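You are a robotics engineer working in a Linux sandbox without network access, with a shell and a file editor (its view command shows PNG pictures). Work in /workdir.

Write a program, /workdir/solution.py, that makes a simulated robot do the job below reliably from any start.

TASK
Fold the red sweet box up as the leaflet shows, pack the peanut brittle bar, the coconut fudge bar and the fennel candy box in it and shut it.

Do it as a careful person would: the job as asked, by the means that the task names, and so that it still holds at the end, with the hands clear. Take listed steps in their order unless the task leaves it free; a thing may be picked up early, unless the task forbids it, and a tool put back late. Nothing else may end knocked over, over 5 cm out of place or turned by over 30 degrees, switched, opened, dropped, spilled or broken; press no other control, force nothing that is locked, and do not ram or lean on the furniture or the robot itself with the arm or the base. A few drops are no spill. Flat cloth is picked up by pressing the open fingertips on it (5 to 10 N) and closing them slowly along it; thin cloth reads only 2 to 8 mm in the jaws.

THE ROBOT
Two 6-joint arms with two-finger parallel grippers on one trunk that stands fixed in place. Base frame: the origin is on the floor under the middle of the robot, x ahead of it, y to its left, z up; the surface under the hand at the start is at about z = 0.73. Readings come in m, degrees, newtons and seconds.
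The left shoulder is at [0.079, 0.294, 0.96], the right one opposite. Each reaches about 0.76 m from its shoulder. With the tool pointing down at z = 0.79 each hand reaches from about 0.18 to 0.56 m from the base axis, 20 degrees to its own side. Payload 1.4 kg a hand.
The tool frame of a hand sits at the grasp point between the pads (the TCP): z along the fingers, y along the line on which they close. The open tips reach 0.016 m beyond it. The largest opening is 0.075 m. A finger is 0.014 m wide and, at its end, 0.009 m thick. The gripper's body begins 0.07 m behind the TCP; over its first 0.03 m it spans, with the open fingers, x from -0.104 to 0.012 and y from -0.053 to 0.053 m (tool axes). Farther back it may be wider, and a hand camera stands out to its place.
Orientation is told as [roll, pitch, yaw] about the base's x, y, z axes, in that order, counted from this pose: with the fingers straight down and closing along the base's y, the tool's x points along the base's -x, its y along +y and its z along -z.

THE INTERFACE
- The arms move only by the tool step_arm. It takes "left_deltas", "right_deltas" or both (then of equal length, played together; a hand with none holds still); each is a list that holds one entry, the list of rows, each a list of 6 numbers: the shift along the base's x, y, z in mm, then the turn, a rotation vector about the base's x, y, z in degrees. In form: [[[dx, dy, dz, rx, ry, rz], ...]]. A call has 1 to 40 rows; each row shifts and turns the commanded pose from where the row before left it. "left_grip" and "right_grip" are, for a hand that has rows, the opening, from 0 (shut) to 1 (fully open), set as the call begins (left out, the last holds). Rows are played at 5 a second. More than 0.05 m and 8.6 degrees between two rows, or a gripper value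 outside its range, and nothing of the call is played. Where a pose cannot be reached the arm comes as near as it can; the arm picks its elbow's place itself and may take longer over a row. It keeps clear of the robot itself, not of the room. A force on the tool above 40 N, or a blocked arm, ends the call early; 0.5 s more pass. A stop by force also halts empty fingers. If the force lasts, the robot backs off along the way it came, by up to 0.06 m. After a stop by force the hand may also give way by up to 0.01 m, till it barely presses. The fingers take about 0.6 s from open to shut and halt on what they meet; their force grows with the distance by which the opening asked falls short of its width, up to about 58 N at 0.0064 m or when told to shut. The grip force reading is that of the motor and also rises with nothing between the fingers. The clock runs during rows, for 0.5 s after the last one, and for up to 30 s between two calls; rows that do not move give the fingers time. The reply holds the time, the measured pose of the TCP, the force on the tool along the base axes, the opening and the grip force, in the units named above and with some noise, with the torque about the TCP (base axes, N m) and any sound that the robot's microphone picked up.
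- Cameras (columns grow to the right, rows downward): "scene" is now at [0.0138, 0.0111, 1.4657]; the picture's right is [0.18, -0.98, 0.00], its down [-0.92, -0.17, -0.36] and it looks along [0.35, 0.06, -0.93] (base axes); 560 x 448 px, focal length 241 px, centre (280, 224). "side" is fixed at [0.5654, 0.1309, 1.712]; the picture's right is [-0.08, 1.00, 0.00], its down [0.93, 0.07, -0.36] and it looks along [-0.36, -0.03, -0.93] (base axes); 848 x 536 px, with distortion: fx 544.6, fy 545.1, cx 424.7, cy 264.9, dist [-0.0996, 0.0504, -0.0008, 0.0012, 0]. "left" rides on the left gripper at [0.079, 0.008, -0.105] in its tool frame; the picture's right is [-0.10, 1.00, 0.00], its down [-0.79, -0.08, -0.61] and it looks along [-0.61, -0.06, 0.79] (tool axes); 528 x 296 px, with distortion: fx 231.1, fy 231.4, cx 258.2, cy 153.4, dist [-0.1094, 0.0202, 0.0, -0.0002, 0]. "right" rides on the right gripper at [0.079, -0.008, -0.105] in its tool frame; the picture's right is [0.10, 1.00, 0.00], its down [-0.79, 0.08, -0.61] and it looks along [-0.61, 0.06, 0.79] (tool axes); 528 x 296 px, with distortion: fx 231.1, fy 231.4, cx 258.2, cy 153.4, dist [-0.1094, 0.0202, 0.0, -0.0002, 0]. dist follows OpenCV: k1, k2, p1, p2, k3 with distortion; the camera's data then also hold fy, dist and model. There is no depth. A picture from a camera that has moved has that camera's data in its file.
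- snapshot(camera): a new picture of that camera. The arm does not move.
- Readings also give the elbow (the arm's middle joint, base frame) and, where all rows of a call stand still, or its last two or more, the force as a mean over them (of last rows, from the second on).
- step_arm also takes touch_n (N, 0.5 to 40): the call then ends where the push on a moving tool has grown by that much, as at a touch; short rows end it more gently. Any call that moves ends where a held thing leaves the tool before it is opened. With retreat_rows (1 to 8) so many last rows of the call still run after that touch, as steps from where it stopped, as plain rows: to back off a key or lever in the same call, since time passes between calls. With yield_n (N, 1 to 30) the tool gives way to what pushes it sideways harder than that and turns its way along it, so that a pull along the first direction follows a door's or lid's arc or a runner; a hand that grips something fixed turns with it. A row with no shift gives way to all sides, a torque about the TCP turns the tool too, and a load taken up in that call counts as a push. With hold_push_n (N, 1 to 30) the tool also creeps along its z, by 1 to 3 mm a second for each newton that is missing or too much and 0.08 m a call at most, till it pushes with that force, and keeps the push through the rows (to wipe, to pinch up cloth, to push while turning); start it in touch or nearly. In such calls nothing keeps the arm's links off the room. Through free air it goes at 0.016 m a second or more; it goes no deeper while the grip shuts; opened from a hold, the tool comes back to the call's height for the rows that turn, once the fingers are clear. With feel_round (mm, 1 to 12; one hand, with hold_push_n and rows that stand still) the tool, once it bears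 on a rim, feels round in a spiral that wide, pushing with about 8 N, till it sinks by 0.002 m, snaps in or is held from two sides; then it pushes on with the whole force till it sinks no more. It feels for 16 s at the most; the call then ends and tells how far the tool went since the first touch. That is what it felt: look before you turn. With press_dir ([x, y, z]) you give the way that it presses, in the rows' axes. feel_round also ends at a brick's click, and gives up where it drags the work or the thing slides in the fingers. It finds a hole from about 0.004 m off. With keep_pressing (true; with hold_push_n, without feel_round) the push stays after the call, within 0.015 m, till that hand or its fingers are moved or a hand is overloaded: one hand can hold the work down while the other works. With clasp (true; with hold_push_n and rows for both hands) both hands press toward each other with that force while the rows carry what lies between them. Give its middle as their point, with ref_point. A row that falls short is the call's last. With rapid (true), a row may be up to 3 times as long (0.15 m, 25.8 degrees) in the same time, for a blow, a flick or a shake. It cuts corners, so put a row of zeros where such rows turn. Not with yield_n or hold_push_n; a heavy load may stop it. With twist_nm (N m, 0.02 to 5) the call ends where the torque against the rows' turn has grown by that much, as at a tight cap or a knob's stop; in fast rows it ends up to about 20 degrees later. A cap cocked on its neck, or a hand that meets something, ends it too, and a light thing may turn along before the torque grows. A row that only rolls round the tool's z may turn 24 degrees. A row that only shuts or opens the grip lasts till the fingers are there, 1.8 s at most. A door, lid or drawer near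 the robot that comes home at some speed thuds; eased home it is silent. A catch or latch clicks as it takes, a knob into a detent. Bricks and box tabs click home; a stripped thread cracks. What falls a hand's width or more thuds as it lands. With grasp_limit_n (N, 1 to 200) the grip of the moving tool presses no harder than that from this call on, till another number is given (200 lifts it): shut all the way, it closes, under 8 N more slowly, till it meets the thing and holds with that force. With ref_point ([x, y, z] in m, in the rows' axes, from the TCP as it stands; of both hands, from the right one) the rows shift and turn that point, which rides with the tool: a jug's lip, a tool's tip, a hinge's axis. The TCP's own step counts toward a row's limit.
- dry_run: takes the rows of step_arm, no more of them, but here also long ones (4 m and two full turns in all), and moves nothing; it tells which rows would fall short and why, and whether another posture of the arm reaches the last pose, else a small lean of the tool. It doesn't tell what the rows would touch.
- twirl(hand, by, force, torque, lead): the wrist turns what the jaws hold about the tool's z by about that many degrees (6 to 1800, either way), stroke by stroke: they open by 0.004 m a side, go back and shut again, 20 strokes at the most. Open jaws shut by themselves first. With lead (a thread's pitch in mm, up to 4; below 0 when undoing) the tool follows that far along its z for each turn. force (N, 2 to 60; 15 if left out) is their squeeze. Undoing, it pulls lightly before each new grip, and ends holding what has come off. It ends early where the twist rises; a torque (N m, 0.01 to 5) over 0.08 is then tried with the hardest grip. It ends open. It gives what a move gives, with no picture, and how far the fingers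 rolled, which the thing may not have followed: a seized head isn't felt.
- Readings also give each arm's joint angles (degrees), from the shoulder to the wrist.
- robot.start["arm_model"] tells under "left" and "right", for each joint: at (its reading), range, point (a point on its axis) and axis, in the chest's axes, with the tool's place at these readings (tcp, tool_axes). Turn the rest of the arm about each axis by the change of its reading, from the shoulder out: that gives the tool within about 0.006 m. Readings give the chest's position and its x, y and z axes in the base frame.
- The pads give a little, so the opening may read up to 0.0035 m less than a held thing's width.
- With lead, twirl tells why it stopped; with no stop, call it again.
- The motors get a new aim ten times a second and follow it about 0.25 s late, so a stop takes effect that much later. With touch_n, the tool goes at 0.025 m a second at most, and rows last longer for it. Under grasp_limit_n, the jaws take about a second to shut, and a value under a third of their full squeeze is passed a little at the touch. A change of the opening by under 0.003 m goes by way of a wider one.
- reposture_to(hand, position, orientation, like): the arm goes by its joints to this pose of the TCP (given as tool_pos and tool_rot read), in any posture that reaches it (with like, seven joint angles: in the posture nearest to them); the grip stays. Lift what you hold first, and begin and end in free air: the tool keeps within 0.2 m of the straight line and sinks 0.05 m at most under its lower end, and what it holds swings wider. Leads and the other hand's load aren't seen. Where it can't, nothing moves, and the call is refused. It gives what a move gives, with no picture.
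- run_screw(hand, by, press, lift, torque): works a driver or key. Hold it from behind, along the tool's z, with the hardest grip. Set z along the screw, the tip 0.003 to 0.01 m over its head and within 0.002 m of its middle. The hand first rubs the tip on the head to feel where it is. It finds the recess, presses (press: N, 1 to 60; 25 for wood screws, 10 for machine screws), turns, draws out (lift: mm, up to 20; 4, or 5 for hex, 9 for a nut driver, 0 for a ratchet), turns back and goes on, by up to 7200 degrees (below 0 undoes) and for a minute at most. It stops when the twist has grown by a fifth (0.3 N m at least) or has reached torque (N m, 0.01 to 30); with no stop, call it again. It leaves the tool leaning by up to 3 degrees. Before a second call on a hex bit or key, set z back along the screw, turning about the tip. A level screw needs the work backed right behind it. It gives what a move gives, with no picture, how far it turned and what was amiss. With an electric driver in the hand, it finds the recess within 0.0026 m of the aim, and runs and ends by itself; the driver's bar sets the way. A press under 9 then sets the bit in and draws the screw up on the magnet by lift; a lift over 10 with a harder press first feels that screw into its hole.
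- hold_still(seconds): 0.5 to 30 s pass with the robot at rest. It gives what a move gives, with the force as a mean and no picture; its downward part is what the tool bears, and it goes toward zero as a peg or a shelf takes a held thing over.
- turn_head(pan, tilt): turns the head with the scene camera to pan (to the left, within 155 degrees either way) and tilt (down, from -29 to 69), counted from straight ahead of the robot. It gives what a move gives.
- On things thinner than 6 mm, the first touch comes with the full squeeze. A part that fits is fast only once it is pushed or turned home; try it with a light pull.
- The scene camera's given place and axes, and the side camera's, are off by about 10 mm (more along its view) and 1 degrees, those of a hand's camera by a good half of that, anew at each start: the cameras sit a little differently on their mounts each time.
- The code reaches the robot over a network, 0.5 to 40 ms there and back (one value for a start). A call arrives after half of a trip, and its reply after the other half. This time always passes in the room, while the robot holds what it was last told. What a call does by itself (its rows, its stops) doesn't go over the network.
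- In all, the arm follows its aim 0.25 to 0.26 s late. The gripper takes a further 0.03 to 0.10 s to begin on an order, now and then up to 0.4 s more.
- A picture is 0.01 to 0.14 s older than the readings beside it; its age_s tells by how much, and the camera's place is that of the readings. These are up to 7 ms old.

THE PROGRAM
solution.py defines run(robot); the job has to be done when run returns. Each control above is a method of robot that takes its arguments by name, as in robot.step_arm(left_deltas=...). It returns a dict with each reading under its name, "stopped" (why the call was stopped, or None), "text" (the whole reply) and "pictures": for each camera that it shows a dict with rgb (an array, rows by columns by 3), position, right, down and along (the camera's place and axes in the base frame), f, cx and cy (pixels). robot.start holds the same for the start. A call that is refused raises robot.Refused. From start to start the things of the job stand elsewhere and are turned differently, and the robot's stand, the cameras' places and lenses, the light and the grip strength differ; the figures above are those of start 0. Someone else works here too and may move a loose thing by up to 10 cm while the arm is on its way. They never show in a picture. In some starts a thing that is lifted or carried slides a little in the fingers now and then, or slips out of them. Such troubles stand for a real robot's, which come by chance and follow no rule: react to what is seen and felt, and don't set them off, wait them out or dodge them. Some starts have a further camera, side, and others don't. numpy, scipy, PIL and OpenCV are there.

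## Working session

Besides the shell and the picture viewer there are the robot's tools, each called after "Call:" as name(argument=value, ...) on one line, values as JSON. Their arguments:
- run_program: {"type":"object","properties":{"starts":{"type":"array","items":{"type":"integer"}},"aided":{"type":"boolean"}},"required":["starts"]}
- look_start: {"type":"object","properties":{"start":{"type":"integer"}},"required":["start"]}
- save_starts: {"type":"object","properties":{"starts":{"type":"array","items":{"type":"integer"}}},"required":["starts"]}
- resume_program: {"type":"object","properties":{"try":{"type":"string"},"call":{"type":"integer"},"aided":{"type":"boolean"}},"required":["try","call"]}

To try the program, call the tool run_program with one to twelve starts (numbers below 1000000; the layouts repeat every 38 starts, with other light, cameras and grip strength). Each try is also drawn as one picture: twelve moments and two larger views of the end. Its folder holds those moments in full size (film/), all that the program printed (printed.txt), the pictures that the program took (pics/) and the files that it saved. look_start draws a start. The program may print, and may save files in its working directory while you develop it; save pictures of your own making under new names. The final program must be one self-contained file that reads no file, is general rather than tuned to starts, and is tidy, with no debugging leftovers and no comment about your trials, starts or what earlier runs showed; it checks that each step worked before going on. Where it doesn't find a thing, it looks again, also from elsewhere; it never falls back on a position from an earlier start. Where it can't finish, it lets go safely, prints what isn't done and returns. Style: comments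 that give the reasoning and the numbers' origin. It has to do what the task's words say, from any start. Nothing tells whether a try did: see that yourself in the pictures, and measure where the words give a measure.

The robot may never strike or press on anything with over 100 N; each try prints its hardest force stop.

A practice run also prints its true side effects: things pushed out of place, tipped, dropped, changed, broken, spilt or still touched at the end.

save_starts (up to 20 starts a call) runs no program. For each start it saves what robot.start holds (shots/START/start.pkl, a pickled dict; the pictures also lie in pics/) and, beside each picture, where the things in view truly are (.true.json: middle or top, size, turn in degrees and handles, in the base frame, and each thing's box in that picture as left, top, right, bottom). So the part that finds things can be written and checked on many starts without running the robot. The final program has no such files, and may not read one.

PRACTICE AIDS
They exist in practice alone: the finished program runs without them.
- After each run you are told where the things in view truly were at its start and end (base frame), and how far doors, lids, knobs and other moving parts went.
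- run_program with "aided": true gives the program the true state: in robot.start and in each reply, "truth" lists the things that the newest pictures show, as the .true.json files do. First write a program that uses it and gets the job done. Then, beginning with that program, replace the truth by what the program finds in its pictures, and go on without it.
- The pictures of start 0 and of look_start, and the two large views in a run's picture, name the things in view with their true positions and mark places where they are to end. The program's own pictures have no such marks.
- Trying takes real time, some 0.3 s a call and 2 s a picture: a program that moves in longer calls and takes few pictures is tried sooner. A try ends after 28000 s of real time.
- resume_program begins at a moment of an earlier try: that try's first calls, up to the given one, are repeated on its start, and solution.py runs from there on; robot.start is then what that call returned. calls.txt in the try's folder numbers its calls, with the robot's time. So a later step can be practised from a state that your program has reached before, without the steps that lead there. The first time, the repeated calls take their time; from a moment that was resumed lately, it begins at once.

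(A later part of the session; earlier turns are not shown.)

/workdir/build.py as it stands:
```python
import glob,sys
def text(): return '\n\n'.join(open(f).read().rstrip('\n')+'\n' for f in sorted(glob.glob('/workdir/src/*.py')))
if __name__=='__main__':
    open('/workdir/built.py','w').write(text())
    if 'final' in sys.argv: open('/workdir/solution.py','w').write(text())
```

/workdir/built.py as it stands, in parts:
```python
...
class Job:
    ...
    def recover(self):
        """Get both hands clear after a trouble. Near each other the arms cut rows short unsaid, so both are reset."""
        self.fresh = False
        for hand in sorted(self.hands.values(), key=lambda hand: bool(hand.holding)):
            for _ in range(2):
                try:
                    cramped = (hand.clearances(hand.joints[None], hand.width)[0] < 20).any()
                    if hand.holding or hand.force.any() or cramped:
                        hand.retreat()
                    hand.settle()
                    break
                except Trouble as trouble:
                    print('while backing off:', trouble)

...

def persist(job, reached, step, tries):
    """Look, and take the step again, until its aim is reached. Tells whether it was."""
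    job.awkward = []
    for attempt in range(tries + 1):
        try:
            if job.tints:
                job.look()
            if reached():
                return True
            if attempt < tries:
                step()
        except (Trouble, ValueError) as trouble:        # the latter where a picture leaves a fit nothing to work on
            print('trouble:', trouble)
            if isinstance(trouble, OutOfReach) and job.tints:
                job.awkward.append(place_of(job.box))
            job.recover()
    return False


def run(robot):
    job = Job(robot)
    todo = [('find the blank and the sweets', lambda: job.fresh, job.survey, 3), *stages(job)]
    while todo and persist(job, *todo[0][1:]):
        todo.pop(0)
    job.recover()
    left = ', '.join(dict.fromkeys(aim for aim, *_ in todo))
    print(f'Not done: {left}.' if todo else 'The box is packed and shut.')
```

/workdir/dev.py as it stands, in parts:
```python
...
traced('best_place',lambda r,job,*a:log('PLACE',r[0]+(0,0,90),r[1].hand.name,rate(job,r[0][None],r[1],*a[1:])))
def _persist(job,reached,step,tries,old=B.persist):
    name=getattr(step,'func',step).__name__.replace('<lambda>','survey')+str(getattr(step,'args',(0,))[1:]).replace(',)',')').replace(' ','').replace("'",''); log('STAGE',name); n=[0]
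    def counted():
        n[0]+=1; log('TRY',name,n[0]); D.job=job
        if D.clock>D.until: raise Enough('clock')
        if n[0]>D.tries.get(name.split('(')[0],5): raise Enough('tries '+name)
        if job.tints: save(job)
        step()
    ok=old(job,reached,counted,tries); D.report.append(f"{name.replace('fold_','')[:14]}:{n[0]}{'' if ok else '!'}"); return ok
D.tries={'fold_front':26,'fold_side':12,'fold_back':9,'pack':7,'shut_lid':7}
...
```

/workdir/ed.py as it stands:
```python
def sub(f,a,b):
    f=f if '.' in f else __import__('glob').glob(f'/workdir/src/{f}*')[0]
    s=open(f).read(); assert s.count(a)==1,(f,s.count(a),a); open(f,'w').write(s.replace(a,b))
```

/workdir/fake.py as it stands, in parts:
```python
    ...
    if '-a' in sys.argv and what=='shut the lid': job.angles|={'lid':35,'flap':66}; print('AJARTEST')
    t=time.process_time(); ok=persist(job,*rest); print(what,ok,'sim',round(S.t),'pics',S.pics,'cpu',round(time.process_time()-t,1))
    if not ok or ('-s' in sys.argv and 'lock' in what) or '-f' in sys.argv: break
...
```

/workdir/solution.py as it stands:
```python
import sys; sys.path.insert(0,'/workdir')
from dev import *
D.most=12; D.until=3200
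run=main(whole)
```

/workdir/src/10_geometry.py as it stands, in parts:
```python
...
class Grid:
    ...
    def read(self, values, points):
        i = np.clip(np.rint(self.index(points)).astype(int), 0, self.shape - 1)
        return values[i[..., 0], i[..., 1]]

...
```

```bash
cd /workdir; cat > e105.py <<'EOF'
from ed import sub
sub('90','def persist(job, reached, step, tries):','def persist(job, aim, reached, step, tries):')
sub('90',"print('trouble:', trouble)","print(f'Trying to {aim}: {trouble}')")
sub('90',"persist(job, *todo[0][1:])","persist(job, *todo[0])")
sub('60',"print('while backing off:', trouble)","print(f'Backing off: {trouble}')")
s=open('dev.py').read().replace('def _persist(job,reached,step,tries,old','def _persist(job,aim,reached,step,tries,old').replace('ok=old(job,reached,counted','ok=old(job,aim,reached,counted'); open('dev.py','w').write(s)
s=open('fake.py').read().replace('persist(job,*rest)','persist(job,what,*rest)'); open('fake.py','w').write(s)
EOF
python3 e105.py; python3 build.py final; tail -52 solution.py; ls runs/102_start25/looks | tail -3; OMP_NUM_THREADS=1 python3 t45.py 102 plain 0 25:904 25:940 2>&1 | tail -3; grep -nE "open\(|print\(|import |TODO|start [0-9]" solution.py; wc solution.py
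```

```text
    job.done.append(step)
    step(job)


# ---------------------------------------------------------------------------------------------------- the job

def stages(job):
    """The job in the leaflet's order: each aim, how to tell that it is reached, the step, and how often to try it."""
    def past(name, angle, side=RIGHT):
        return lambda: job.angles[on_side(name, side)] > angle

    yield 'raise the front wall', past('front', 80), partial(fold_front, job), 32
    yield 'raise the back wall', past('back', 84), partial(fold_back, job), 12
    for side, wall in ((RIGHT, 'back'), (RIGHT, 'front'), (LEFT, 'back'), (LEFT, 'front')):
        yield f'fold in the {wall} ears', past(wall + ' ear', 75, side), partial(fold_ear, job, side, wall), 6
    for side in (LEFT, RIGHT):
        yield 'lock the side walls', partial(side_locked, job, side), partial(fold_side, job, side), 16
    for name in SWEETS:
        yield f'pack the {name}', partial(job.packed.__contains__, name), partial(pack, job, name), 10
    for side in (RIGHT, LEFT):
        yield "fold in the lid's wings", past('wing', 88, side), partial(fold_wing, job, side), 6
    yield 'fold the tuck flap', past('flap', 35), partial(fold_flap, job), 6
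    yield 'shut the lid', past('lid', 86), partial(shut_lid, job), 10


def persist(job, aim, reached, step, tries):
    """Look, and take the step again, until its aim is reached. Tells whether it was."""
    job.awkward = []
    for attempt in range(tries + 1):
        try:
            if job.tints:
                job.look()
            if reached():
                return True
            if attempt < tries:
                step()
        except (Trouble, ValueError) as trouble:        # the latter where a picture leaves a fit nothing to work on
            print(f'Trying to {aim}: {trouble}')
            if isinstance(trouble, OutOfReach) and job.tints:
                job.awkward.append(place_of(job.box))
            job.recover()
    return False


def run(robot):
    job = Job(robot)
    todo = [('find the blank and the sweets', lambda: job.fresh, job.survey, 3), *stages(job)]
    while todo and persist(job, *todo[0]):
        todo.pop(0)
    job.recover()
    left = ', '.join(dict.fromkeys(aim for aim, *_ in todo))
    print(f'Not done: {left}.' if todo else 'The box is packed and shut.')
0972.pkl
0988.pkl
1004.pkl
25:904  329 0.69 0.0001 [-1.  -1.   0.3] {} cpu7.5
25:940  281 0.64 0.0013 [-0.3 -1.4 -0.3] {'flap': (-15, 2, 0.3)} cpu9.2
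2 looks 1 wrong 0 unsound cpu 17
9:from functools import partial
10:from heapq import heappop, heappush
12:import cv2
13:import numpy as np
14:from scipy.ndimage import distance_transform_edt
15:from scipy.optimize import least_squares
16:from scipy.spatial import cKDTree
17:from scipy.spatial.transform import Rotation
1080:def footprint(name, margin=0):
1086:    return np.vstack([footprint(name), footprint(name) + Z * SWEETS[name][0][2]])
1235:                    print(f'Backing off: {trouble}')
1969:    outlines = put(poses, block(*footprint(name)[::2], 30))
2001:    unswept = FLOOR.read(FLOOR.distance(job.swept), put(goals, footprint(name))).min(-1)
2039:    clear = (np.abs(put(pose, footprint(name))[:, :2] - (0, 6)) < (76, 53)).all()
2626:            print(f'Trying to {aim}: {trouble}')
2640:    print(f'Not done: {left}.' if todo else 'The box is packed and shut.')
  2640  16687 132783 solution.py
```

```bash
cd /workdir; rm -rf src_103pre; cp -r src src_103; cp solution.py solution_103.py
```

```text
(no output)
```

Call:
run_program(starts=[380,392,396,398,414,381,383,384,387,389,410,413], aided=false)

```text
start 380: the program ran to its end; ended at 1866 s after 997 calls; force stops 1, the hardest at 40 N; side effects: none; picture: runs/103_start380/film.png
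truly, at the start (base frame, m): red sweet box middle [0.247, -0.122, 0.731], turned -100.0 degrees; peanut brittle bar middle [0.206, 0.163, 0.738], turned -84.0 degrees; red sweet box inside top [0.251, -0.122, 0.733], turned -100.0 degrees; coconut fudge bar middle [0.42, 0.113, 0.738], turned -56.0 degrees; fennel candy box middle [0.379, 0.225, 0.739], turned -71.0 degrees; red sweet box back wall middle [0.338, -0.137, 0.731], turned to -0.0 degrees (shut 90.0, open 0.0); red sweet box lid middle [0.426, -0.152, 0.731], turned to -0.0 degrees (shut 90.0, open 0.0); red sweet box right back ear middle [0.317, -0.251, 0.731], turned to 0.0 degrees (shut 90.0, open 0.0); red sweet box right lid wing middle [0.409, -0.257, 0.731], turned to 0.0 degrees (shut 90.0, open 0.0); red sweet box left lid wing middle [0.444, -0.047, 0.731], turned to 0.0 degrees (shut 90.0, open 0.0); red sweet box left back ear middle [0.355, -0.022, 0.731], turned to 0.0 degrees (shut 90.0, open 0.0); red sweet box tuck flap middle [0.511, -0.166, 0.731], turned to -0.0 degrees (shut 90.0, open 0.0); red sweet box left inner wall middle [0.28, 0.073, 0.731], turned to 0.0 degrees (shut 90.0, open 0.0); red sweet box right outer wall middle [0.226, -0.246, 0.731], turned to -0.0 degrees (shut 90.0, open 0.0); leaflet middle [0.583, 0.267, 0.863], turned -88.0 degrees; red sweet box left outer wall middle [0.268, 0.002, 0.731], turned to -0.0 degrees (shut 90.0, open 0.0)
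truly, at the end (base frame, m): red sweet box middle [0.354, -0.032, 0.731], turned -84.0 degrees; peanut brittle bar middle [0.345, -0.035, 0.741], turned -85.0 degrees; red sweet box inside top [0.358, -0.031, 0.733], turned -84.0 degrees; coconut fudge bar middle [0.344, -0.032, 0.757], turned 96.0 degrees; fennel candy box middle [0.342, -0.034, 0.775], turned 96.0 degrees; red sweet box right wall top middle [0.363, -0.121, 0.797], turned to 81.7 degrees (shut 90.0, open 0.0); red sweet box right back ear middle [0.395, -0.118, 0.762], turned to 89.5 degrees (shut 90.0, open 0.0); red sweet box right lid wing middle [0.363, -0.109, 0.77], turned to 100.3 degrees (shut 90.0, open 0.0); red sweet box right outer wall middle [0.363, -0.125, 0.764], turned to 89.6 degrees (shut 90.0, open 0.0); red sweet box right inner wall middle [0.363, -0.118, 0.765], turned to 97.6 degrees (shut 90.0, open 0.0); red sweet box lid middle [0.354, -0.032, 0.794], turned to 91.6 degrees (shut 90.0, open 0.0); red sweet box back wall middle [0.412, -0.026, 0.764], turned to 90.7 degrees (shut 90.0, open 0.0); red sweet box tuck flap middle [0.298, -0.038, 0.763], turned to 88.0 degrees (shut 90.0, open 0.0); red sweet box front wall middle [0.294, -0.038, 0.764], turned to 89.0 degrees (shut 90.0, open 0.0); red sweet box left lid wing middle [0.347, 0.045, 0.77], turned to 100.6 degrees (shut 90.0, open 0.0); red sweet box left wall top middle [0.344, 0.058, 0.797], turned to 82.8 degrees (shut 90.0, open 0.0)
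truly, parts that move: red sweet box back wall turns from 90 (shut) to 0 (open) degrees: -0 at the start, -0.1 to 147.2 on the way, 90.7 at the end; red sweet box lid turns from 90 (shut) to 0 (open) degrees: -0 at the start, -5.8 to 91.6 on the way, 91.6 at the end; red sweet box right back ear turns from 90 (shut) to 0 (open) degrees: 0 at the start, -22.1 to 157.3 on the way, 89.5 at the end; red sweet box right lid wing turns from 90 (shut) to 0 (open) degrees: 0 at the start, -1.6 to 172 on the way, 100.3 at the end; red sweet box left lid wing turns from 90 (shut) to 0 (open) degrees: 0 at the start, -0.1 to 172 on the way, 100.6 at the end; red sweet box left back ear turns from 90 (shut) to 0 (open) degrees: 0 at the start, -26.7 to 159.3 on the way, 89.5 at the end; red sweet box tuck flap turns from 90 (shut) to 0 (open) degrees: -0 at the start, -0.2 to 115 on the way, 88 at the end; red sweet box left inner wall turns from 90 (shut) to 0 (open) degrees: 0 at the start, 0 to 110.6 on the way, 96.5 at the end
Trying to raise the back wall: the coconut fudge bar slipped out
Trying to pack the coconut fudge bar: stopped in row 3 (left hand): the force on the tool passed its limit at 40 N (the readings are from after the stop); the commanded pose is now the measured one
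The box is packed and shut.

start 392: the program ran to its end; ended at 1973 s after 1032 calls; force stops 0; side effects: none; picture: runs/103_start392/film.png
truly, at the start (base frame, m): red sweet box middle [0.436, 0.049, 0.731], turned -121.0 degrees; peanut brittle bar middle [0.407, 0.45, 0.738], turned 22.0 degrees; red sweet box inside top [0.44, 0.047, 0.733], turned -121.0 degrees; coconut fudge bar middle [0.398, 0.278, 0.738], turned 0.0 degrees; fennel candy box middle [0.527, 0.331, 0.739], turned 124.0 degrees; red sweet box right front ear middle [0.299, -0.003, 0.731], turned to -0.0 degrees (shut 90.0, open 0.0); red sweet box right outer wall middle [0.371, -0.058, 0.731], turned to -0.0 degrees (shut 90.0, open 0.0); red sweet box right wall top middle [0.352, -0.089, 0.731], turned to 0.0 degrees (shut 90.0, open 0.0); red sweet box front wall middle [0.358, 0.097, 0.731], turned to 0.0 degrees (shut 90.0, open 0.0); red sweet box right inner wall middle [0.334, -0.119, 0.731], turned to 0.0 degrees (shut 90.0, open 0.0); red sweet box right back ear middle [0.453, -0.097, 0.731], turned to 0.0 degrees (shut 90.0, open 0.0); red sweet box left front ear middle [0.42, 0.195, 0.731], turned to -0.0 degrees (shut 90.0, open 0.0); red sweet box back wall middle [0.515, 0.002, 0.731], turned to -0.0 degrees (shut 90.0, open 0.0); red sweet box left outer wall middle [0.502, 0.157, 0.731], turned to -0.0 degrees (shut 90.0, open 0.0); red sweet box right lid wing middle [0.537, -0.136, 0.731], turned to 0.0 degrees (shut 90.0, open 0.0); red sweet box left wall top middle [0.52, 0.188, 0.731], turned to 0.0 degrees (shut 90.0, open 0.0)
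truly, at the end (base frame, m): red sweet box middle [0.43, 0.059, 0.731], turned -84.0 degrees; peanut brittle bar middle [0.427, 0.062, 0.741], turned 94.0 degrees; red sweet box inside top [0.434, 0.059, 0.733], turned -84.0 degrees; coconut fudge bar middle [0.42, 0.063, 0.757], turned -84.0 degrees; fennel candy box middle [0.419, 0.058, 0.775], turned -84.0 degrees; red sweet box lid middle [0.43, 0.059, 0.794], turned to 91.2 degrees (shut 90.0, open 0.0); red sweet box right wall top middle [0.439, -0.031, 0.797], turned to 83.0 degrees (shut 90.0, open 0.0); red sweet box front wall middle [0.371, 0.053, 0.764], turned to 89.2 degrees (shut 90.0, open 0.0); red sweet box tuck flap middle [0.374, 0.053, 0.763], turned to 88.4 degrees (shut 90.0, open 0.0); red sweet box right lid wing middle [0.438, -0.018, 0.771], turned to 102.3 degrees (shut 90.0, open 0.0); red sweet box right front ear middle [0.406, -0.034, 0.763], turned to 89.5 degrees (shut 90.0, open 0.0); red sweet box right inner wall middle [0.439, -0.027, 0.765], turned to 96.4 degrees (shut 90.0, open 0.0); red sweet box right outer wall middle [0.439, -0.034, 0.764], turned to 89.6 degrees (shut 90.0, open 0.0); red sweet box left wall top middle [0.421, 0.148, 0.797], turned to 83.3 degrees (shut 90.0, open 0.0); red sweet box left lid wing middle [0.423, 0.136, 0.77], turned to 100.8 degrees (shut 90.0, open 0.0); red sweet box right back ear middle [0.471, -0.028, 0.762], turned to 89.5 degrees (shut 90.0, open 0.0)
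truly, parts that move: red sweet box right front ear turns from 90 (shut) to 0 (open) degrees: -0 at the start, -47.3 to 150.5 on the way, 89.5 at the end; red sweet box right outer wall turns from 90 (shut) to 0 (open) degrees: -0 at the start, -0.1 to 90.4 on the way, 89.6 at the end; red sweet box right wall top turns from 90 (shut) to 0 (open) degrees: 0 at the start, -0.7 to 97.2 on the way, 83 at the end; red sweet box front wall turns from 90 (shut) to 0 (open) degrees: 0 at the start, 0 to 153.3 on the way, 89.2 at the end; red sweet box right inner wall turns from 90 (shut) to 0 (open) degrees: 0 at the start, 0 to 111 on the way, 96.4 at the end; red sweet box right back ear turns from 90 (shut) to 0 (open) degrees: 0 at the start, -28.7 to 154.8 on the way, 89.5 at the end; red sweet box left front ear turns from 90 (shut) to 0 (open) degrees: -0 at the start, -47.3 to 151.2 on the way, 89.5 at the end; red sweet box back wall turns from 90 (shut) to 0 (open) degrees: -0 at the start, -0.1 to 148.4 on the way, 91.1 at the end
Trying to raise the back wall: the right arm cannot reach
Trying to raise the back wall: the right arm cannot reach
Trying to raise the back wall: the peanut brittle bar is not to be seen
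Trying to raise the back wall: the peanut brittle bar is not to be seen
Trying to raise the back wall: the left arm cannot reach
The box is packed and shut.

start 396: the program ran to its end; ended at 2049 s after 1128 calls; force stops 0; side effects: none; picture: runs/103_start396/film.png
truly, at the start (base frame, m): red sweet box middle [0.456, 0.156, 0.731], turned -46.0 degrees; peanut brittle bar middle [0.291, 0.381, 0.738], turned -171.0 degrees; red sweet box inside top [0.459, 0.159, 0.733], turned -46.0 degrees; coconut fudge bar middle [0.228, 0.497, 0.738], turned 135.0 degrees; fennel candy box middle [0.454, 0.405, 0.739], turned -91.0 degrees; red sweet box left inner wall middle [0.319, 0.298, 0.731], turned to 0.0 degrees (shut 90.0, open 0.0); red sweet box front wall middle [0.39, 0.093, 0.731], turned to 0.0 degrees (shut 90.0, open 0.0); red sweet box left wall top middle [0.344, 0.273, 0.731], turned to 0.0 degrees (shut 90.0, open 0.0); red sweet box left front ear middle [0.31, 0.178, 0.731], turned to -0.0 degrees (shut 90.0, open 0.0); red sweet box left outer wall middle [0.369, 0.247, 0.731], turned to -0.0 degrees (shut 90.0, open 0.0); red sweet box left back ear middle [0.44, 0.303, 0.731], turned to 0.0 degrees (shut 90.0, open 0.0); red sweet box right front ear middle [0.472, 0.01, 0.731], turned to -0.0 degrees (shut 90.0, open 0.0); red sweet box left lid wing middle [0.513, 0.359, 0.731], turned to 0.0 degrees (shut 90.0, open 0.0); red sweet box right outer wall middle [0.543, 0.066, 0.731], turned to -0.0 degrees (shut 90.0, open 0.0); leaflet middle [0.451, 0.635, 0.863], turned -47.0 degrees; red sweet box back wall middle [0.522, 0.22, 0.731], turned to -0.0 degrees (shut 90.0, open 0.0)
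truly, at the end (base frame, m): red sweet box middle [0.413, 0.182, 0.731], turned -62.0 degrees; peanut brittle bar middle [0.401, 0.189, 0.741], turned -62.0 degrees; red sweet box inside top [0.416, 0.184, 0.733], turned -62.0 degrees; coconut fudge bar middle [0.399, 0.183, 0.757], turned -62.0 degrees; fennel candy box middle [0.401, 0.186, 0.775], turned -63.0 degrees; red sweet box left wall top middle [0.37, 0.262, 0.797], turned to 81.5 degrees (shut 90.0, open 0.0); red sweet box left front ear middle [0.341, 0.247, 0.763], turned to 89.5 degrees (shut 90.0, open 0.0); red sweet box left lid wing middle [0.377, 0.251, 0.77], turned to 100.9 degrees (shut 90.0, open 0.0); red sweet box left inner wall middle [0.372, 0.259, 0.766], turned to 97.8 degrees (shut 90.0, open 0.0); red sweet box lid middle [0.413, 0.183, 0.794], turned to 91.1 degrees (shut 90.0, open 0.0); red sweet box left outer wall middle [0.369, 0.265, 0.764], turned to 89.6 degrees (shut 90.0, open 0.0); red sweet box front wall middle [0.36, 0.155, 0.764], turned to 89.2 degrees (shut 90.0, open 0.0); red sweet box tuck flap middle [0.363, 0.156, 0.763], turned to 88.5 degrees (shut 90.0, open 0.0); red sweet box left back ear middle [0.399, 0.277, 0.762], turned to 89.5 degrees (shut 90.0, open 0.0); red sweet box back wall middle [0.464, 0.21, 0.764], turned to 91.2 degrees (shut 90.0, open 0.0); red sweet box right wall top middle [0.455, 0.103, 0.797], turned to 83.8 degrees (shut 90.0, open 0.0)
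truly, parts that move: red sweet box left inner wall turns from 90 (shut) to 0 (open) degrees: 0 at the start, -1 to 111.7 on the way, 97.8 at the end; red sweet box front wall turns from 90 (shut) to 0 (open) degrees: 0 at the start, 0 to 151.3 on the way, 89.2 at the end; red sweet box left wall top turns from 90 (shut) to 0 (open) degrees: 0 at the start, -3.2 to 98.6 on the way, 81.5 at the end; red sweet box left front ear turns from 90 (shut) to 0 (open) degrees: -0 at the start, -39.6 to 152.7 on the way, 89.5 at the end; red sweet box left outer wall turns from 90 (shut) to 0 (open) degrees: -0 at the start, -0.1 to 90.4 on the way, 89.6 at the end; red sweet box left back ear turns from 90 (shut) to 0 (open) degrees: 0 at the start, -25 to 160.7 on the way, 89.5 at the end; red sweet box right front ear turns from 90 (shut) to 0 (open) degrees: -0 at the start, -39.6 to 149.8 on the way, 89.5 at the end; red sweet box left lid wing turns from 90 (shut) to 0 (open) degrees: 0 at the start, -2.3 to 172 on the way, 100.9 at the end
Trying to pack the coconut fudge bar: the left arm did not arrive
Trying to pack the coconut fudge bar: the left arm did not arrive
Trying to pack the coconut fudge bar: the left arm did not arrive
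Trying to pack the coconut fudge bar: the left arm did not arrive
Trying to fold in the lid's wings: the right hand fell short
The box is packed and shut.

start 398: the program ran to its end; ended at 1696 s after 900 calls; force stops 0; side effects: none; picture: runs/103_start398/film.png
truly, at the start (base frame, m): red sweet box middle [0.356, -0.171, 0.731], turned -120.0 degrees; peanut brittle bar middle [0.268, 0.302, 0.738], turned -105.0 degrees; red sweet box inside top [0.36, -0.173, 0.733], turned -120.0 degrees; coconut fudge bar middle [0.267, 0.169, 0.738], turned 51.0 degrees; fennel candy box middle [0.382, 0.156, 0.739], turned 67.0 degrees; red sweet box front wall middle [0.277, -0.126, 0.731], turned to 0.0 degrees (shut 90.0, open 0.0); red sweet box left front ear middle [0.336, -0.025, 0.731], turned to -0.0 degrees (shut 90.0, open 0.0); red sweet box left outer wall middle [0.419, -0.061, 0.731], turned to -0.0 degrees (shut 90.0, open 0.0); red sweet box left wall top middle [0.436, -0.03, 0.731], turned to 0.0 degrees (shut 90.0, open 0.0); red sweet box left inner wall middle [0.454, 0.0, 0.731], turned to 0.0 degrees (shut 90.0, open 0.0); red sweet box right front ear middle [0.221, -0.227, 0.731], turned to -0.0 degrees (shut 90.0, open 0.0); red sweet box back wall middle [0.436, -0.216, 0.731], turned to -0.0 degrees (shut 90.0, open 0.0); red sweet box left back ear middle [0.492, -0.115, 0.731], turned to 0.0 degrees (shut 90.0, open 0.0); red sweet box right outer wall middle [0.294, -0.28, 0.731], turned to -0.0 degrees (shut 90.0, open 0.0); red sweet box right wall top middle [0.276, -0.312, 0.731], turned to 0.0 degrees (shut 90.0, open 0.0); red sweet box right back ear middle [0.377, -0.317, 0.731], turned to 0.0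 degrees (shut 90.0, open 0.0)
truly, at the end (base frame, m): red sweet box middle [0.341, -0.016, 0.731], turned -83.0 degrees; peanut brittle bar middle [0.342, -0.012, 0.741], turned 97.0 degrees; red sweet box inside top [0.345, -0.016, 0.733], turned -83.0 degrees; coconut fudge bar middle [0.338, -0.012, 0.757], turned -82.0 degrees; fennel candy box middle [0.336, -0.016, 0.775], turned -85.0 degrees; red sweet box left wall top middle [0.331, 0.073, 0.797], turned to 83.7 degrees (shut 90.0, open 0.0); red sweet box lid middle [0.342, -0.016, 0.794], turned to 91.8 degrees (shut 90.0, open 0.0); red sweet box left lid wing middle [0.334, 0.061, 0.77], turned to 100.5 degrees (shut 90.0, open 0.0); red sweet box left inner wall middle [0.331, 0.07, 0.765], turned to 95.6 degrees (shut 90.0, open 0.0); red sweet box left outer wall middle [0.33, 0.077, 0.764], turned to 89.6 degrees (shut 90.0, open 0.0); red sweet box left back ear middle [0.363, 0.077, 0.762], turned to 89.5 degrees (shut 90.0, open 0.0); red sweet box left front ear middle [0.298, 0.07, 0.763], turned to 89.5 degrees (shut 90.0, open 0.0); red sweet box back wall middle [0.4, -0.009, 0.764], turned to 90.5 degrees (shut 90.0, open 0.0); red sweet box tuck flap middle [0.286, -0.023, 0.763], turned to 87.7 degrees (shut 90.0, open 0.0); red sweet box front wall middle [0.283, -0.023, 0.764], turned to 89.8 degrees (shut 90.0, open 0.0); red sweet box right wall top middle [0.352, -0.106, 0.797], turned to 82.4 degrees (shut 90.0, open 0.0)
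truly, parts that move: red sweet box front wall turns from 90 (shut) to 0 (open) degrees: 0 at the start, 0 to 153.9 on the way, 89.8 at the end; red sweet box left front ear turns from 90 (shut) to 0 (open) degrees: -0 at the start, -49.7 to 150.4 on the way, 89.5 at the end; red sweet box left outer wall turns from 90 (shut) to 0 (open) degrees: -0 at the start, -0.1 to 90.4 on the way, 89.6 at the end; red sweet box left wall top turns from 90 (shut) to 0 (open) degrees: 0 at the start, -1.6 to 98.3 on the way, 83.7 at the end; red sweet box left inner wall turns from 90 (shut) to 0 (open) degrees: 0 at the start, -0.3 to 111.1 on the way, 95.6 at the end; red sweet box right front ear turns from 90 (shut) to 0 (open) degrees: -0 at the start, -49.7 to 151.8 on the way, 89.5 at the end; red sweet box back wall turns from 90 (shut) to 0 (open) degrees: -0 at the start, -0 to 148.4 on the way, 90.5 at the end; red sweet box left back ear turns from 90 (shut) to 0 (open) degrees: 0 at the start, -29.2 to 161.3 on the way, 89.5 at the end
Trying to raise the back wall: stopped in row 9 (right hand): the arm was blocked; the commanded pose is now the measured one
Trying to raise the back wall: stopped in row 9 (right hand): the arm was blocked; the commanded pose is now the measured one
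Trying to fold in the back ears: the coconut fudge bar has moved
The box is packed and shut.

start 414: the program ran to its end; ended at 1818 s after 956 calls; force stops 0; side effects: none; picture: runs/103_start414/film.png
truly, at the start (base frame, m): red sweet box middle [0.357, -0.248, 0.731], turned -130.0 degrees; peanut brittle bar middle [0.554, 0.152, 0.738], turned 41.0 degrees; red sweet box inside top [0.36, -0.25, 0.733], turned -130.0 degrees; coconut fudge bar middle [0.472, 0.006, 0.738], turned 157.0 degrees; fennel candy box middle [0.643, 0.044, 0.739], turned 167.0 degrees; red sweet box front wall middle [0.287, -0.19, 0.731], turned to 0.0 degrees (shut 90.0, open 0.0); red sweet box left front ear middle [0.362, -0.101, 0.731], turned to -0.0 degrees (shut 90.0, open 0.0); red sweet box right front ear middle [0.214, -0.28, 0.731], turned to -0.0 degrees (shut 90.0, open 0.0); red sweet box right outer wall middle [0.277, -0.345, 0.731], turned to -0.0 degrees (shut 90.0, open 0.0); red sweet box back wall middle [0.428, -0.306, 0.731], turned to -0.0 degrees (shut 90.0, open 0.0); red sweet box left outer wall middle [0.438, -0.151, 0.731], turned to -0.0 degrees (shut 90.0, open 0.0); red sweet box right wall top middle [0.254, -0.372, 0.731], turned to 0.0 degrees (shut 90.0, open 0.0); red sweet box left wall top middle [0.461, -0.123, 0.731], turned to 0.0 degrees (shut 90.0, open 0.0); red sweet box right back ear middle [0.352, -0.395, 0.731], turned to 0.0 degrees (shut 90.0, open 0.0); red sweet box left back ear middle [0.501, -0.216, 0.731], turned to 0.0 degrees (shut 90.0, open 0.0); red sweet box left inner wall middle [0.483, -0.096, 0.731], turned to 0.0 degrees (shut 90.0, open 0.0)
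truly, at the end (base frame, m): red sweet box middle [0.373, -0.118, 0.731], turned -111.0 degrees; peanut brittle bar middle [0.369, -0.114, 0.741], turned -111.0 degrees; red sweet box inside top [0.377, -0.119, 0.733], turned -111.0 degrees; coconut fudge bar middle [0.361, -0.108, 0.757], turned 69.0 degrees; fennel candy box middle [0.369, -0.11, 0.775], turned -128.0 degrees; red sweet box right wall top middle [0.341, -0.202, 0.797], turned to 81.2 degrees (shut 90.0, open 0.0); red sweet box lid middle [0.373, -0.118, 0.794], turned to 91.2 degrees (shut 90.0, open 0.0); red sweet box right lid wing middle [0.346, -0.191, 0.77], turned to 100.4 degrees (shut 90.0, open 0.0); red sweet box right inner wall middle [0.342, -0.199, 0.766], turned to 98.1 degrees (shut 90.0, open 0.0); red sweet box right outer wall middle [0.34, -0.205, 0.764], turned to 89.6 degrees (shut 90.0, open 0.0); red sweet box right back ear middle [0.371, -0.214, 0.762], turned to 89.5 degrees (shut 90.0, open 0.0); red sweet box right front ear middle [0.31, -0.191, 0.763], turned to 89.5 degrees (shut 90.0, open 0.0); red sweet box back wall middle [0.427, -0.138, 0.764], turned to 91.1 degrees (shut 90.0, open 0.0); red sweet box tuck flap middle [0.32, -0.098, 0.763], turned to 88.4 degrees (shut 90.0, open 0.0); red sweet box front wall middle [0.317, -0.097, 0.764], turned to 89.1 degrees (shut 90.0, open 0.0); red sweet box left wall top middle [0.405, -0.033, 0.797], turned to 81.6 degrees (shut 90.0, open 0.0)
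truly, parts that move: red sweet box front wall turns from 90 (shut) to 0 (open) degrees: 0 at the start, 0 to 154.3 on the way, 89.1 at the end; red sweet box left front ear turns from 90 (shut) to 0 (open) degrees: -0 at the start, -51.3 to 150.3 on the way, 89.5 at the end; red sweet box right front ear turns from 90 (shut) to 0 (open) degrees: -0 at the start, -51.3 to 150.4 on the way, 89.5 at the end; red sweet box right outer wall turns from 90 (shut) to 0 (open) degrees: -0 at the start, -0.8 to 90.4 on the way, 89.6 at the end; red sweet box back wall turns from 90 (shut) to 0 (open) degrees: -0 at the start, -0.1 to 148.6 on the way, 91.1 at the end; red sweet box left outer wall turns from 90 (shut) to 0 (open) degrees: -0 at the start, -0.2 to 90.4 on the way, 89.6 at the end; red sweet box right wall top turns from 90 (shut) to 0 (open) degrees: 0 at the start, -2.4 to 99.1 on the way, 81.2 at the end; red sweet box left wall top turns from 90 (shut) to 0 (open) degrees: 0 at the start, -1.3 to 98.6 on the way, 81.6 at the end
Trying to raise the back wall: stopped in row 9 (right hand): the arm was blocked; the commanded pose is now the measured one
Trying to raise the back wall: stopped in row 9 (right hand): the arm was blocked; the commanded pose is now the measured one
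Trying to fold in the front ears: the right hand finds no clear way
The box is packed and shut.

start 381: the program ran to its end; ended at 2217 s after 1064 calls; force stops 0; side effects: none; picture: runs/103_start381/film.png
truly, at the start (base frame, m): red sweet box middle [0.456, -0.069, 0.731], turned -76.0 degrees; peanut brittle bar middle [0.261, 0.199, 0.738], turned -105.0 degrees; red sweet box inside top [0.46, -0.068, 0.733], turned -76.0 degrees; coconut fudge bar middle [0.339, 0.389, 0.738], turned -101.0 degrees; fennel candy box middle [0.439, 0.285, 0.739], turned -140.0 degrees; red sweet box front wall middle [0.368, -0.092, 0.731], turned to 0.0 degrees (shut 90.0, open 0.0); red sweet box left front ear middle [0.34, 0.021, 0.731], turned to -0.0 degrees (shut 90.0, open 0.0); red sweet box left outer wall middle [0.425, 0.053, 0.731], turned to -0.0 degrees (shut 90.0, open 0.0); red sweet box right front ear middle [0.398, -0.204, 0.731], turned to -0.0 degrees (shut 90.0, open 0.0); red sweet box left wall top middle [0.416, 0.088, 0.731], turned to 0.0 degrees (shut 90.0, open 0.0); red sweet box left inner wall middle [0.407, 0.122, 0.731], turned to 0.0 degrees (shut 90.0, open 0.0); red sweet box right outer wall middle [0.487, -0.191, 0.731], turned to -0.0 degrees (shut 90.0, open 0.0); red sweet box back wall middle [0.545, -0.047, 0.731], turned to -0.0 degrees (shut 90.0, open 0.0); red sweet box left back ear middle [0.515, 0.066, 0.731], turned to 0.0 degrees (shut 90.0, open 0.0); red sweet box right wall top middle [0.496, -0.226, 0.731], turned to 0.0 degrees (shut 90.0, open 0.0); red sweet box right inner wall middle [0.505, -0.26, 0.731], turned to 0.0 degrees (shut 90.0, open 0.0)
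truly, at the end (base frame, m): red sweet box middle [0.577, -0.062, 0.731], turned -108.0 degrees; peanut brittle bar middle [0.563, -0.057, 0.741], turned 69.0 degrees; red sweet box inside top [0.581, -0.063, 0.733], turned -108.0 degrees; coconut fudge bar middle [0.56, -0.058, 0.757], turned 69.0 degrees; fennel candy box middle [0.559, -0.054, 0.775], turned 70.0 degrees; red sweet box tuck flap middle [0.553, -0.054, 0.911], turned to 20.8 degrees (shut 90.0, open 0.0); red sweet box lid middle [0.604, -0.071, 0.845], turned to 31.6 degrees (shut 90.0, open 0.0); red sweet box left lid wing middle [0.609, 0.009, 0.833], turned to 100.7 degrees (shut 90.0, open 0.0); red sweet box right lid wing middle [0.56, -0.138, 0.833], turned to 100.3 degrees (shut 90.0, open 0.0); red sweet box left wall top middle [0.605, 0.023, 0.797], turned to 82.9 degrees (shut 90.0, open 0.0); red sweet box front wall middle [0.521, -0.043, 0.764], turned to 90.3 degrees (shut 90.0, open 0.0); red sweet box right wall top middle [0.548, -0.148, 0.797], turned to 85.8 degrees (shut 90.0, open 0.0); red sweet box left front ear middle [0.575, 0.034, 0.763], turned to 89.5 degrees (shut 90.0, open 0.0); red sweet box left inner wall middle [0.604, 0.02, 0.765], turned to 96.4 degrees (shut 90.0, open 0.0); red sweet box left outer wall middle [0.607, 0.027, 0.764], turned to 89.6 degrees (shut 90.0, open 0.0); red sweet box right front ear middle [0.518, -0.137, 0.763], turned to 89.5 degrees (shut 90.0, open 0.0)
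truly, parts that move: red sweet box front wall turns from 90 (shut) to 0 (open) degrees: 0 at the start, 0 to 152.9 on the way, 90.3 at the end; red sweet box left front ear turns from 90 (shut) to 0 (open) degrees: -0 at the start, -46.1 to 156.2 on the way, 89.5 at the end; red sweet box left outer wall turns from 90 (shut) to 0 (open) degrees: -0 at the start, -0.1 to 90.4 on the way, 89.6 at the end; red sweet box right front ear turns from 90 (shut) to 0 (open) degrees: -0 at the start, -46.1 to 150.9 on the way, 89.5 at the end; red sweet box left wall top turns from 90 (shut) to 0 (open) degrees: 0 at the start, -2.3 to 98.3 on the way, 82.9 at the end; red sweet box left inner wall turns from 90 (shut) to 0 (open) degrees: 0 at the start, 0 to 110.7 on the way, 96.4 at the end; red sweet box right outer wall turns from 90 (shut) to 0 (open) degrees: -0 at the start, -0.1 to 90.4 on the way, 89.6 at the end; red sweet box back wall turns from 90 (shut) to 0 (open) degrees: -0 at the start, -0.1 to 148.3 on the way, 90.4 at the end
Trying to fold in the back ears: the jaws missed the coconut fudge bar
Trying to pack the coconut fudge bar: the coconut fudge bar slipped out
Trying to fold the tuck flap: the box does not look as it should
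Trying to fold the tuck flap: the box does not look as it should
Trying to fold the tuck flap: the jaws missed the card
Trying to fold the tuck flap: the jaws missed the card
Trying to fold the tuck flap: the jaws missed the card
Not done: fold the tuck flap, shut the lid.

start 383: the program ran to its end; ended at 1645 s after 840 calls; force stops 1, the hardest at 40 N; side effects: none; picture: runs/103_start383/film.png
truly, at the start (base frame, m): red sweet box middle [0.414, -0.085, 0.731], turned -94.0 degrees; peanut brittle bar middle [0.222, 0.152, 0.738], turned 72.0 degrees; red sweet box inside top [0.418, -0.085, 0.733], turned -94.0 degrees; coconut fudge bar middle [0.377, 0.342, 0.738], turned -89.0 degrees; fennel candy box middle [0.375, 0.215, 0.739], turned -135.0 degrees; red sweet box front wall middle [0.323, -0.079, 0.731], turned to 0.0 degrees (shut 90.0, open 0.0); red sweet box right front ear middle [0.316, -0.195, 0.731], turned to -0.0 degrees (shut 90.0, open 0.0); red sweet box left front ear middle [0.332, 0.037, 0.731], turned to -0.0 degrees (shut 90.0, open 0.0); red sweet box right outer wall middle [0.405, -0.211, 0.731], turned to -0.0 degrees (shut 90.0, open 0.0); red sweet box right wall top middle [0.402, -0.247, 0.731], turned to 0.0 degrees (shut 90.0, open 0.0); red sweet box left outer wall middle [0.422, 0.041, 0.731], turned to -0.0 degrees (shut 90.0, open 0.0); red sweet box back wall middle [0.505, -0.091, 0.731], turned to -0.0 degrees (shut 90.0, open 0.0); red sweet box right inner wall middle [0.4, -0.282, 0.731], turned to 0.0 degrees (shut 90.0, open 0.0); red sweet box left wall top middle [0.425, 0.076, 0.731], turned to 0.0 degrees (shut 90.0, open 0.0); red sweet box right back ear middle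 [0.496, -0.207, 0.731], turned to 0.0 degrees (shut 90.0, open 0.0); red sweet box left back ear middle [0.512, 0.025, 0.731], turned to 0.0 degrees (shut 90.0, open 0.0)
truly, at the end (base frame, m): red sweet box middle [0.373, -0.039, 0.731], turned -91.0 degrees; coconut fudge bar middle [0.366, -0.04, 0.757], turned 89.0 degrees; fennel candy box middle [0.368, -0.039, 0.775], turned 88.0 degrees; red sweet box left wall top middle [0.374, 0.051, 0.797], turned to 81.6 degrees (shut 90.0, open 0.0); red sweet box lid middle [0.374, -0.039, 0.794], turned to 91.7 degrees (shut 90.0, open 0.0); red sweet box left lid wing middle [0.375, 0.038, 0.77], turned to 100.7 degrees (shut 90.0, open 0.0); red sweet box left inner wall middle [0.374, 0.047, 0.766], turned to 97.7 degrees (shut 90.0, open 0.0); red sweet box left front ear middle [0.341, 0.051, 0.763], turned to 89.5 degrees (shut 90.0, open 0.0); red sweet box left outer wall middle [0.374, 0.054, 0.764], turned to 89.6 degrees (shut 90.0, open 0.0); red sweet box front wall middle [0.314, -0.039, 0.764], turned to 89.6 degrees (shut 90.0, open 0.0); red sweet box tuck flap middle [0.317, -0.039, 0.763], turned to 87.8 degrees (shut 90.0, open 0.0); red sweet box back wall middle [0.431, -0.04, 0.764], turned to 90.6 degrees (shut 90.0, open 0.0); red sweet box right wall top middle [0.372, -0.13, 0.797], turned to 81.9 degrees (shut 90.0, open 0.0); red sweet box right lid wing middle [0.373, -0.117, 0.77], turned to 100.4 degrees (shut 90.0, open 0.0); red sweet box right inner wall middle [0.372, -0.126, 0.765], turned to 97.4 degrees (shut 90.0, open 0.0); red sweet box right front ear middle [0.339, -0.129, 0.763], turned to 89.5 degrees (shut 90.0, open 0.0)
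truly, parts that move: red sweet box front wall turns from 90 (shut) to 0 (open) degrees: 0 at the start, 0 to 151.1 on the way, 89.6 at the end; red sweet box right front ear turns from 90 (shut) to 0 (open) degrees: -0 at the start, -39.1 to 150.2 on the way, 89.5 at the end; red sweet box left front ear turns from 90 (shut) to 0 (open) degrees: -0 at the start, -39.1 to 150.2 on the way, 89.5 at the end; red sweet box right outer wall turns from 90 (shut) to 0 (open) degrees: -0 at the start, -0.3 to 90.4 on the way, 89.6 at the end; red sweet box right wall top turns from 90 (shut) to 0 (open) degrees: 0 at the start, -2 to 98.8 on the way, 81.9 at the end; red sweet box left outer wall turns from 90 (shut) to 0 (open) degrees: -0 at the start, -0.2 to 90.4 on the way, 89.6 at the end; red sweet box back wall turns from 90 (shut) to 0 (open) degrees: -0 at the start, -0 to 148 on the way, 90.6 at the end; red sweet box right inner wall turns from 90 (shut) to 0 (open) degrees: 0 at the start, -0.9 to 112.1 on the way, 97.4 at the end
Trying to fold in the back ears: the left hand fell short
Trying to pack the peanut brittle bar: the peanut brittle bar slipped out
Trying to shut the lid: stopped in row 2 (left hand): the force on the tool passed its limit at 40 N (the readings are from after the stop); the commanded pose is now the measured one
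The box is packed and shut.

start 384: the program ran to its end; ended at 1655 s after 896 calls; force stops 0; side effects: none; picture: runs/103_start384/film.png
truly, at the start (base frame, m): red sweet box middle [0.403, -0.138, 0.731], turned -89.0 degrees; peanut brittle bar middle [0.308, 0.374, 0.738], turned -29.0 degrees; red sweet box inside top [0.407, -0.138, 0.733], turned -89.0 degrees; coconut fudge bar middle [0.289, 0.129, 0.738], turned -121.0 degrees; fennel candy box middle [0.478, 0.231, 0.739], turned 145.0 degrees; red sweet box left front ear middle [0.312, -0.023, 0.731], turned to -0.0 degrees (shut 90.0, open 0.0); red sweet box front wall middle [0.312, -0.139, 0.731], turned to 0.0 degrees (shut 90.0, open 0.0); red sweet box left inner wall middle [0.401, 0.059, 0.731], turned to 0.0 degrees (shut 90.0, open 0.0); red sweet box left outer wall middle [0.402, -0.012, 0.731], turned to -0.0 degrees (shut 90.0, open 0.0); red sweet box left wall top middle [0.401, 0.024, 0.731], turned to 0.0 degrees (shut 90.0, open 0.0); red sweet box right front ear middle [0.314, -0.255, 0.731], turned to -0.0 degrees (shut 90.0, open 0.0); red sweet box left back ear middle [0.492, -0.021, 0.731], turned to 0.0 degrees (shut 90.0, open 0.0); red sweet box back wall middle [0.495, -0.137, 0.731], turned to -0.0 degrees (shut 90.0, open 0.0); red sweet box right outer wall middle [0.404, -0.264, 0.731], turned to -0.0 degrees (shut 90.0, open 0.0); red sweet box right wall top middle [0.405, -0.3, 0.731], turned to 0.0 degrees (shut 90.0, open 0.0); red sweet box right back ear middle [0.494, -0.253, 0.731], turned to 0.0 degrees (shut 90.0, open 0.0)
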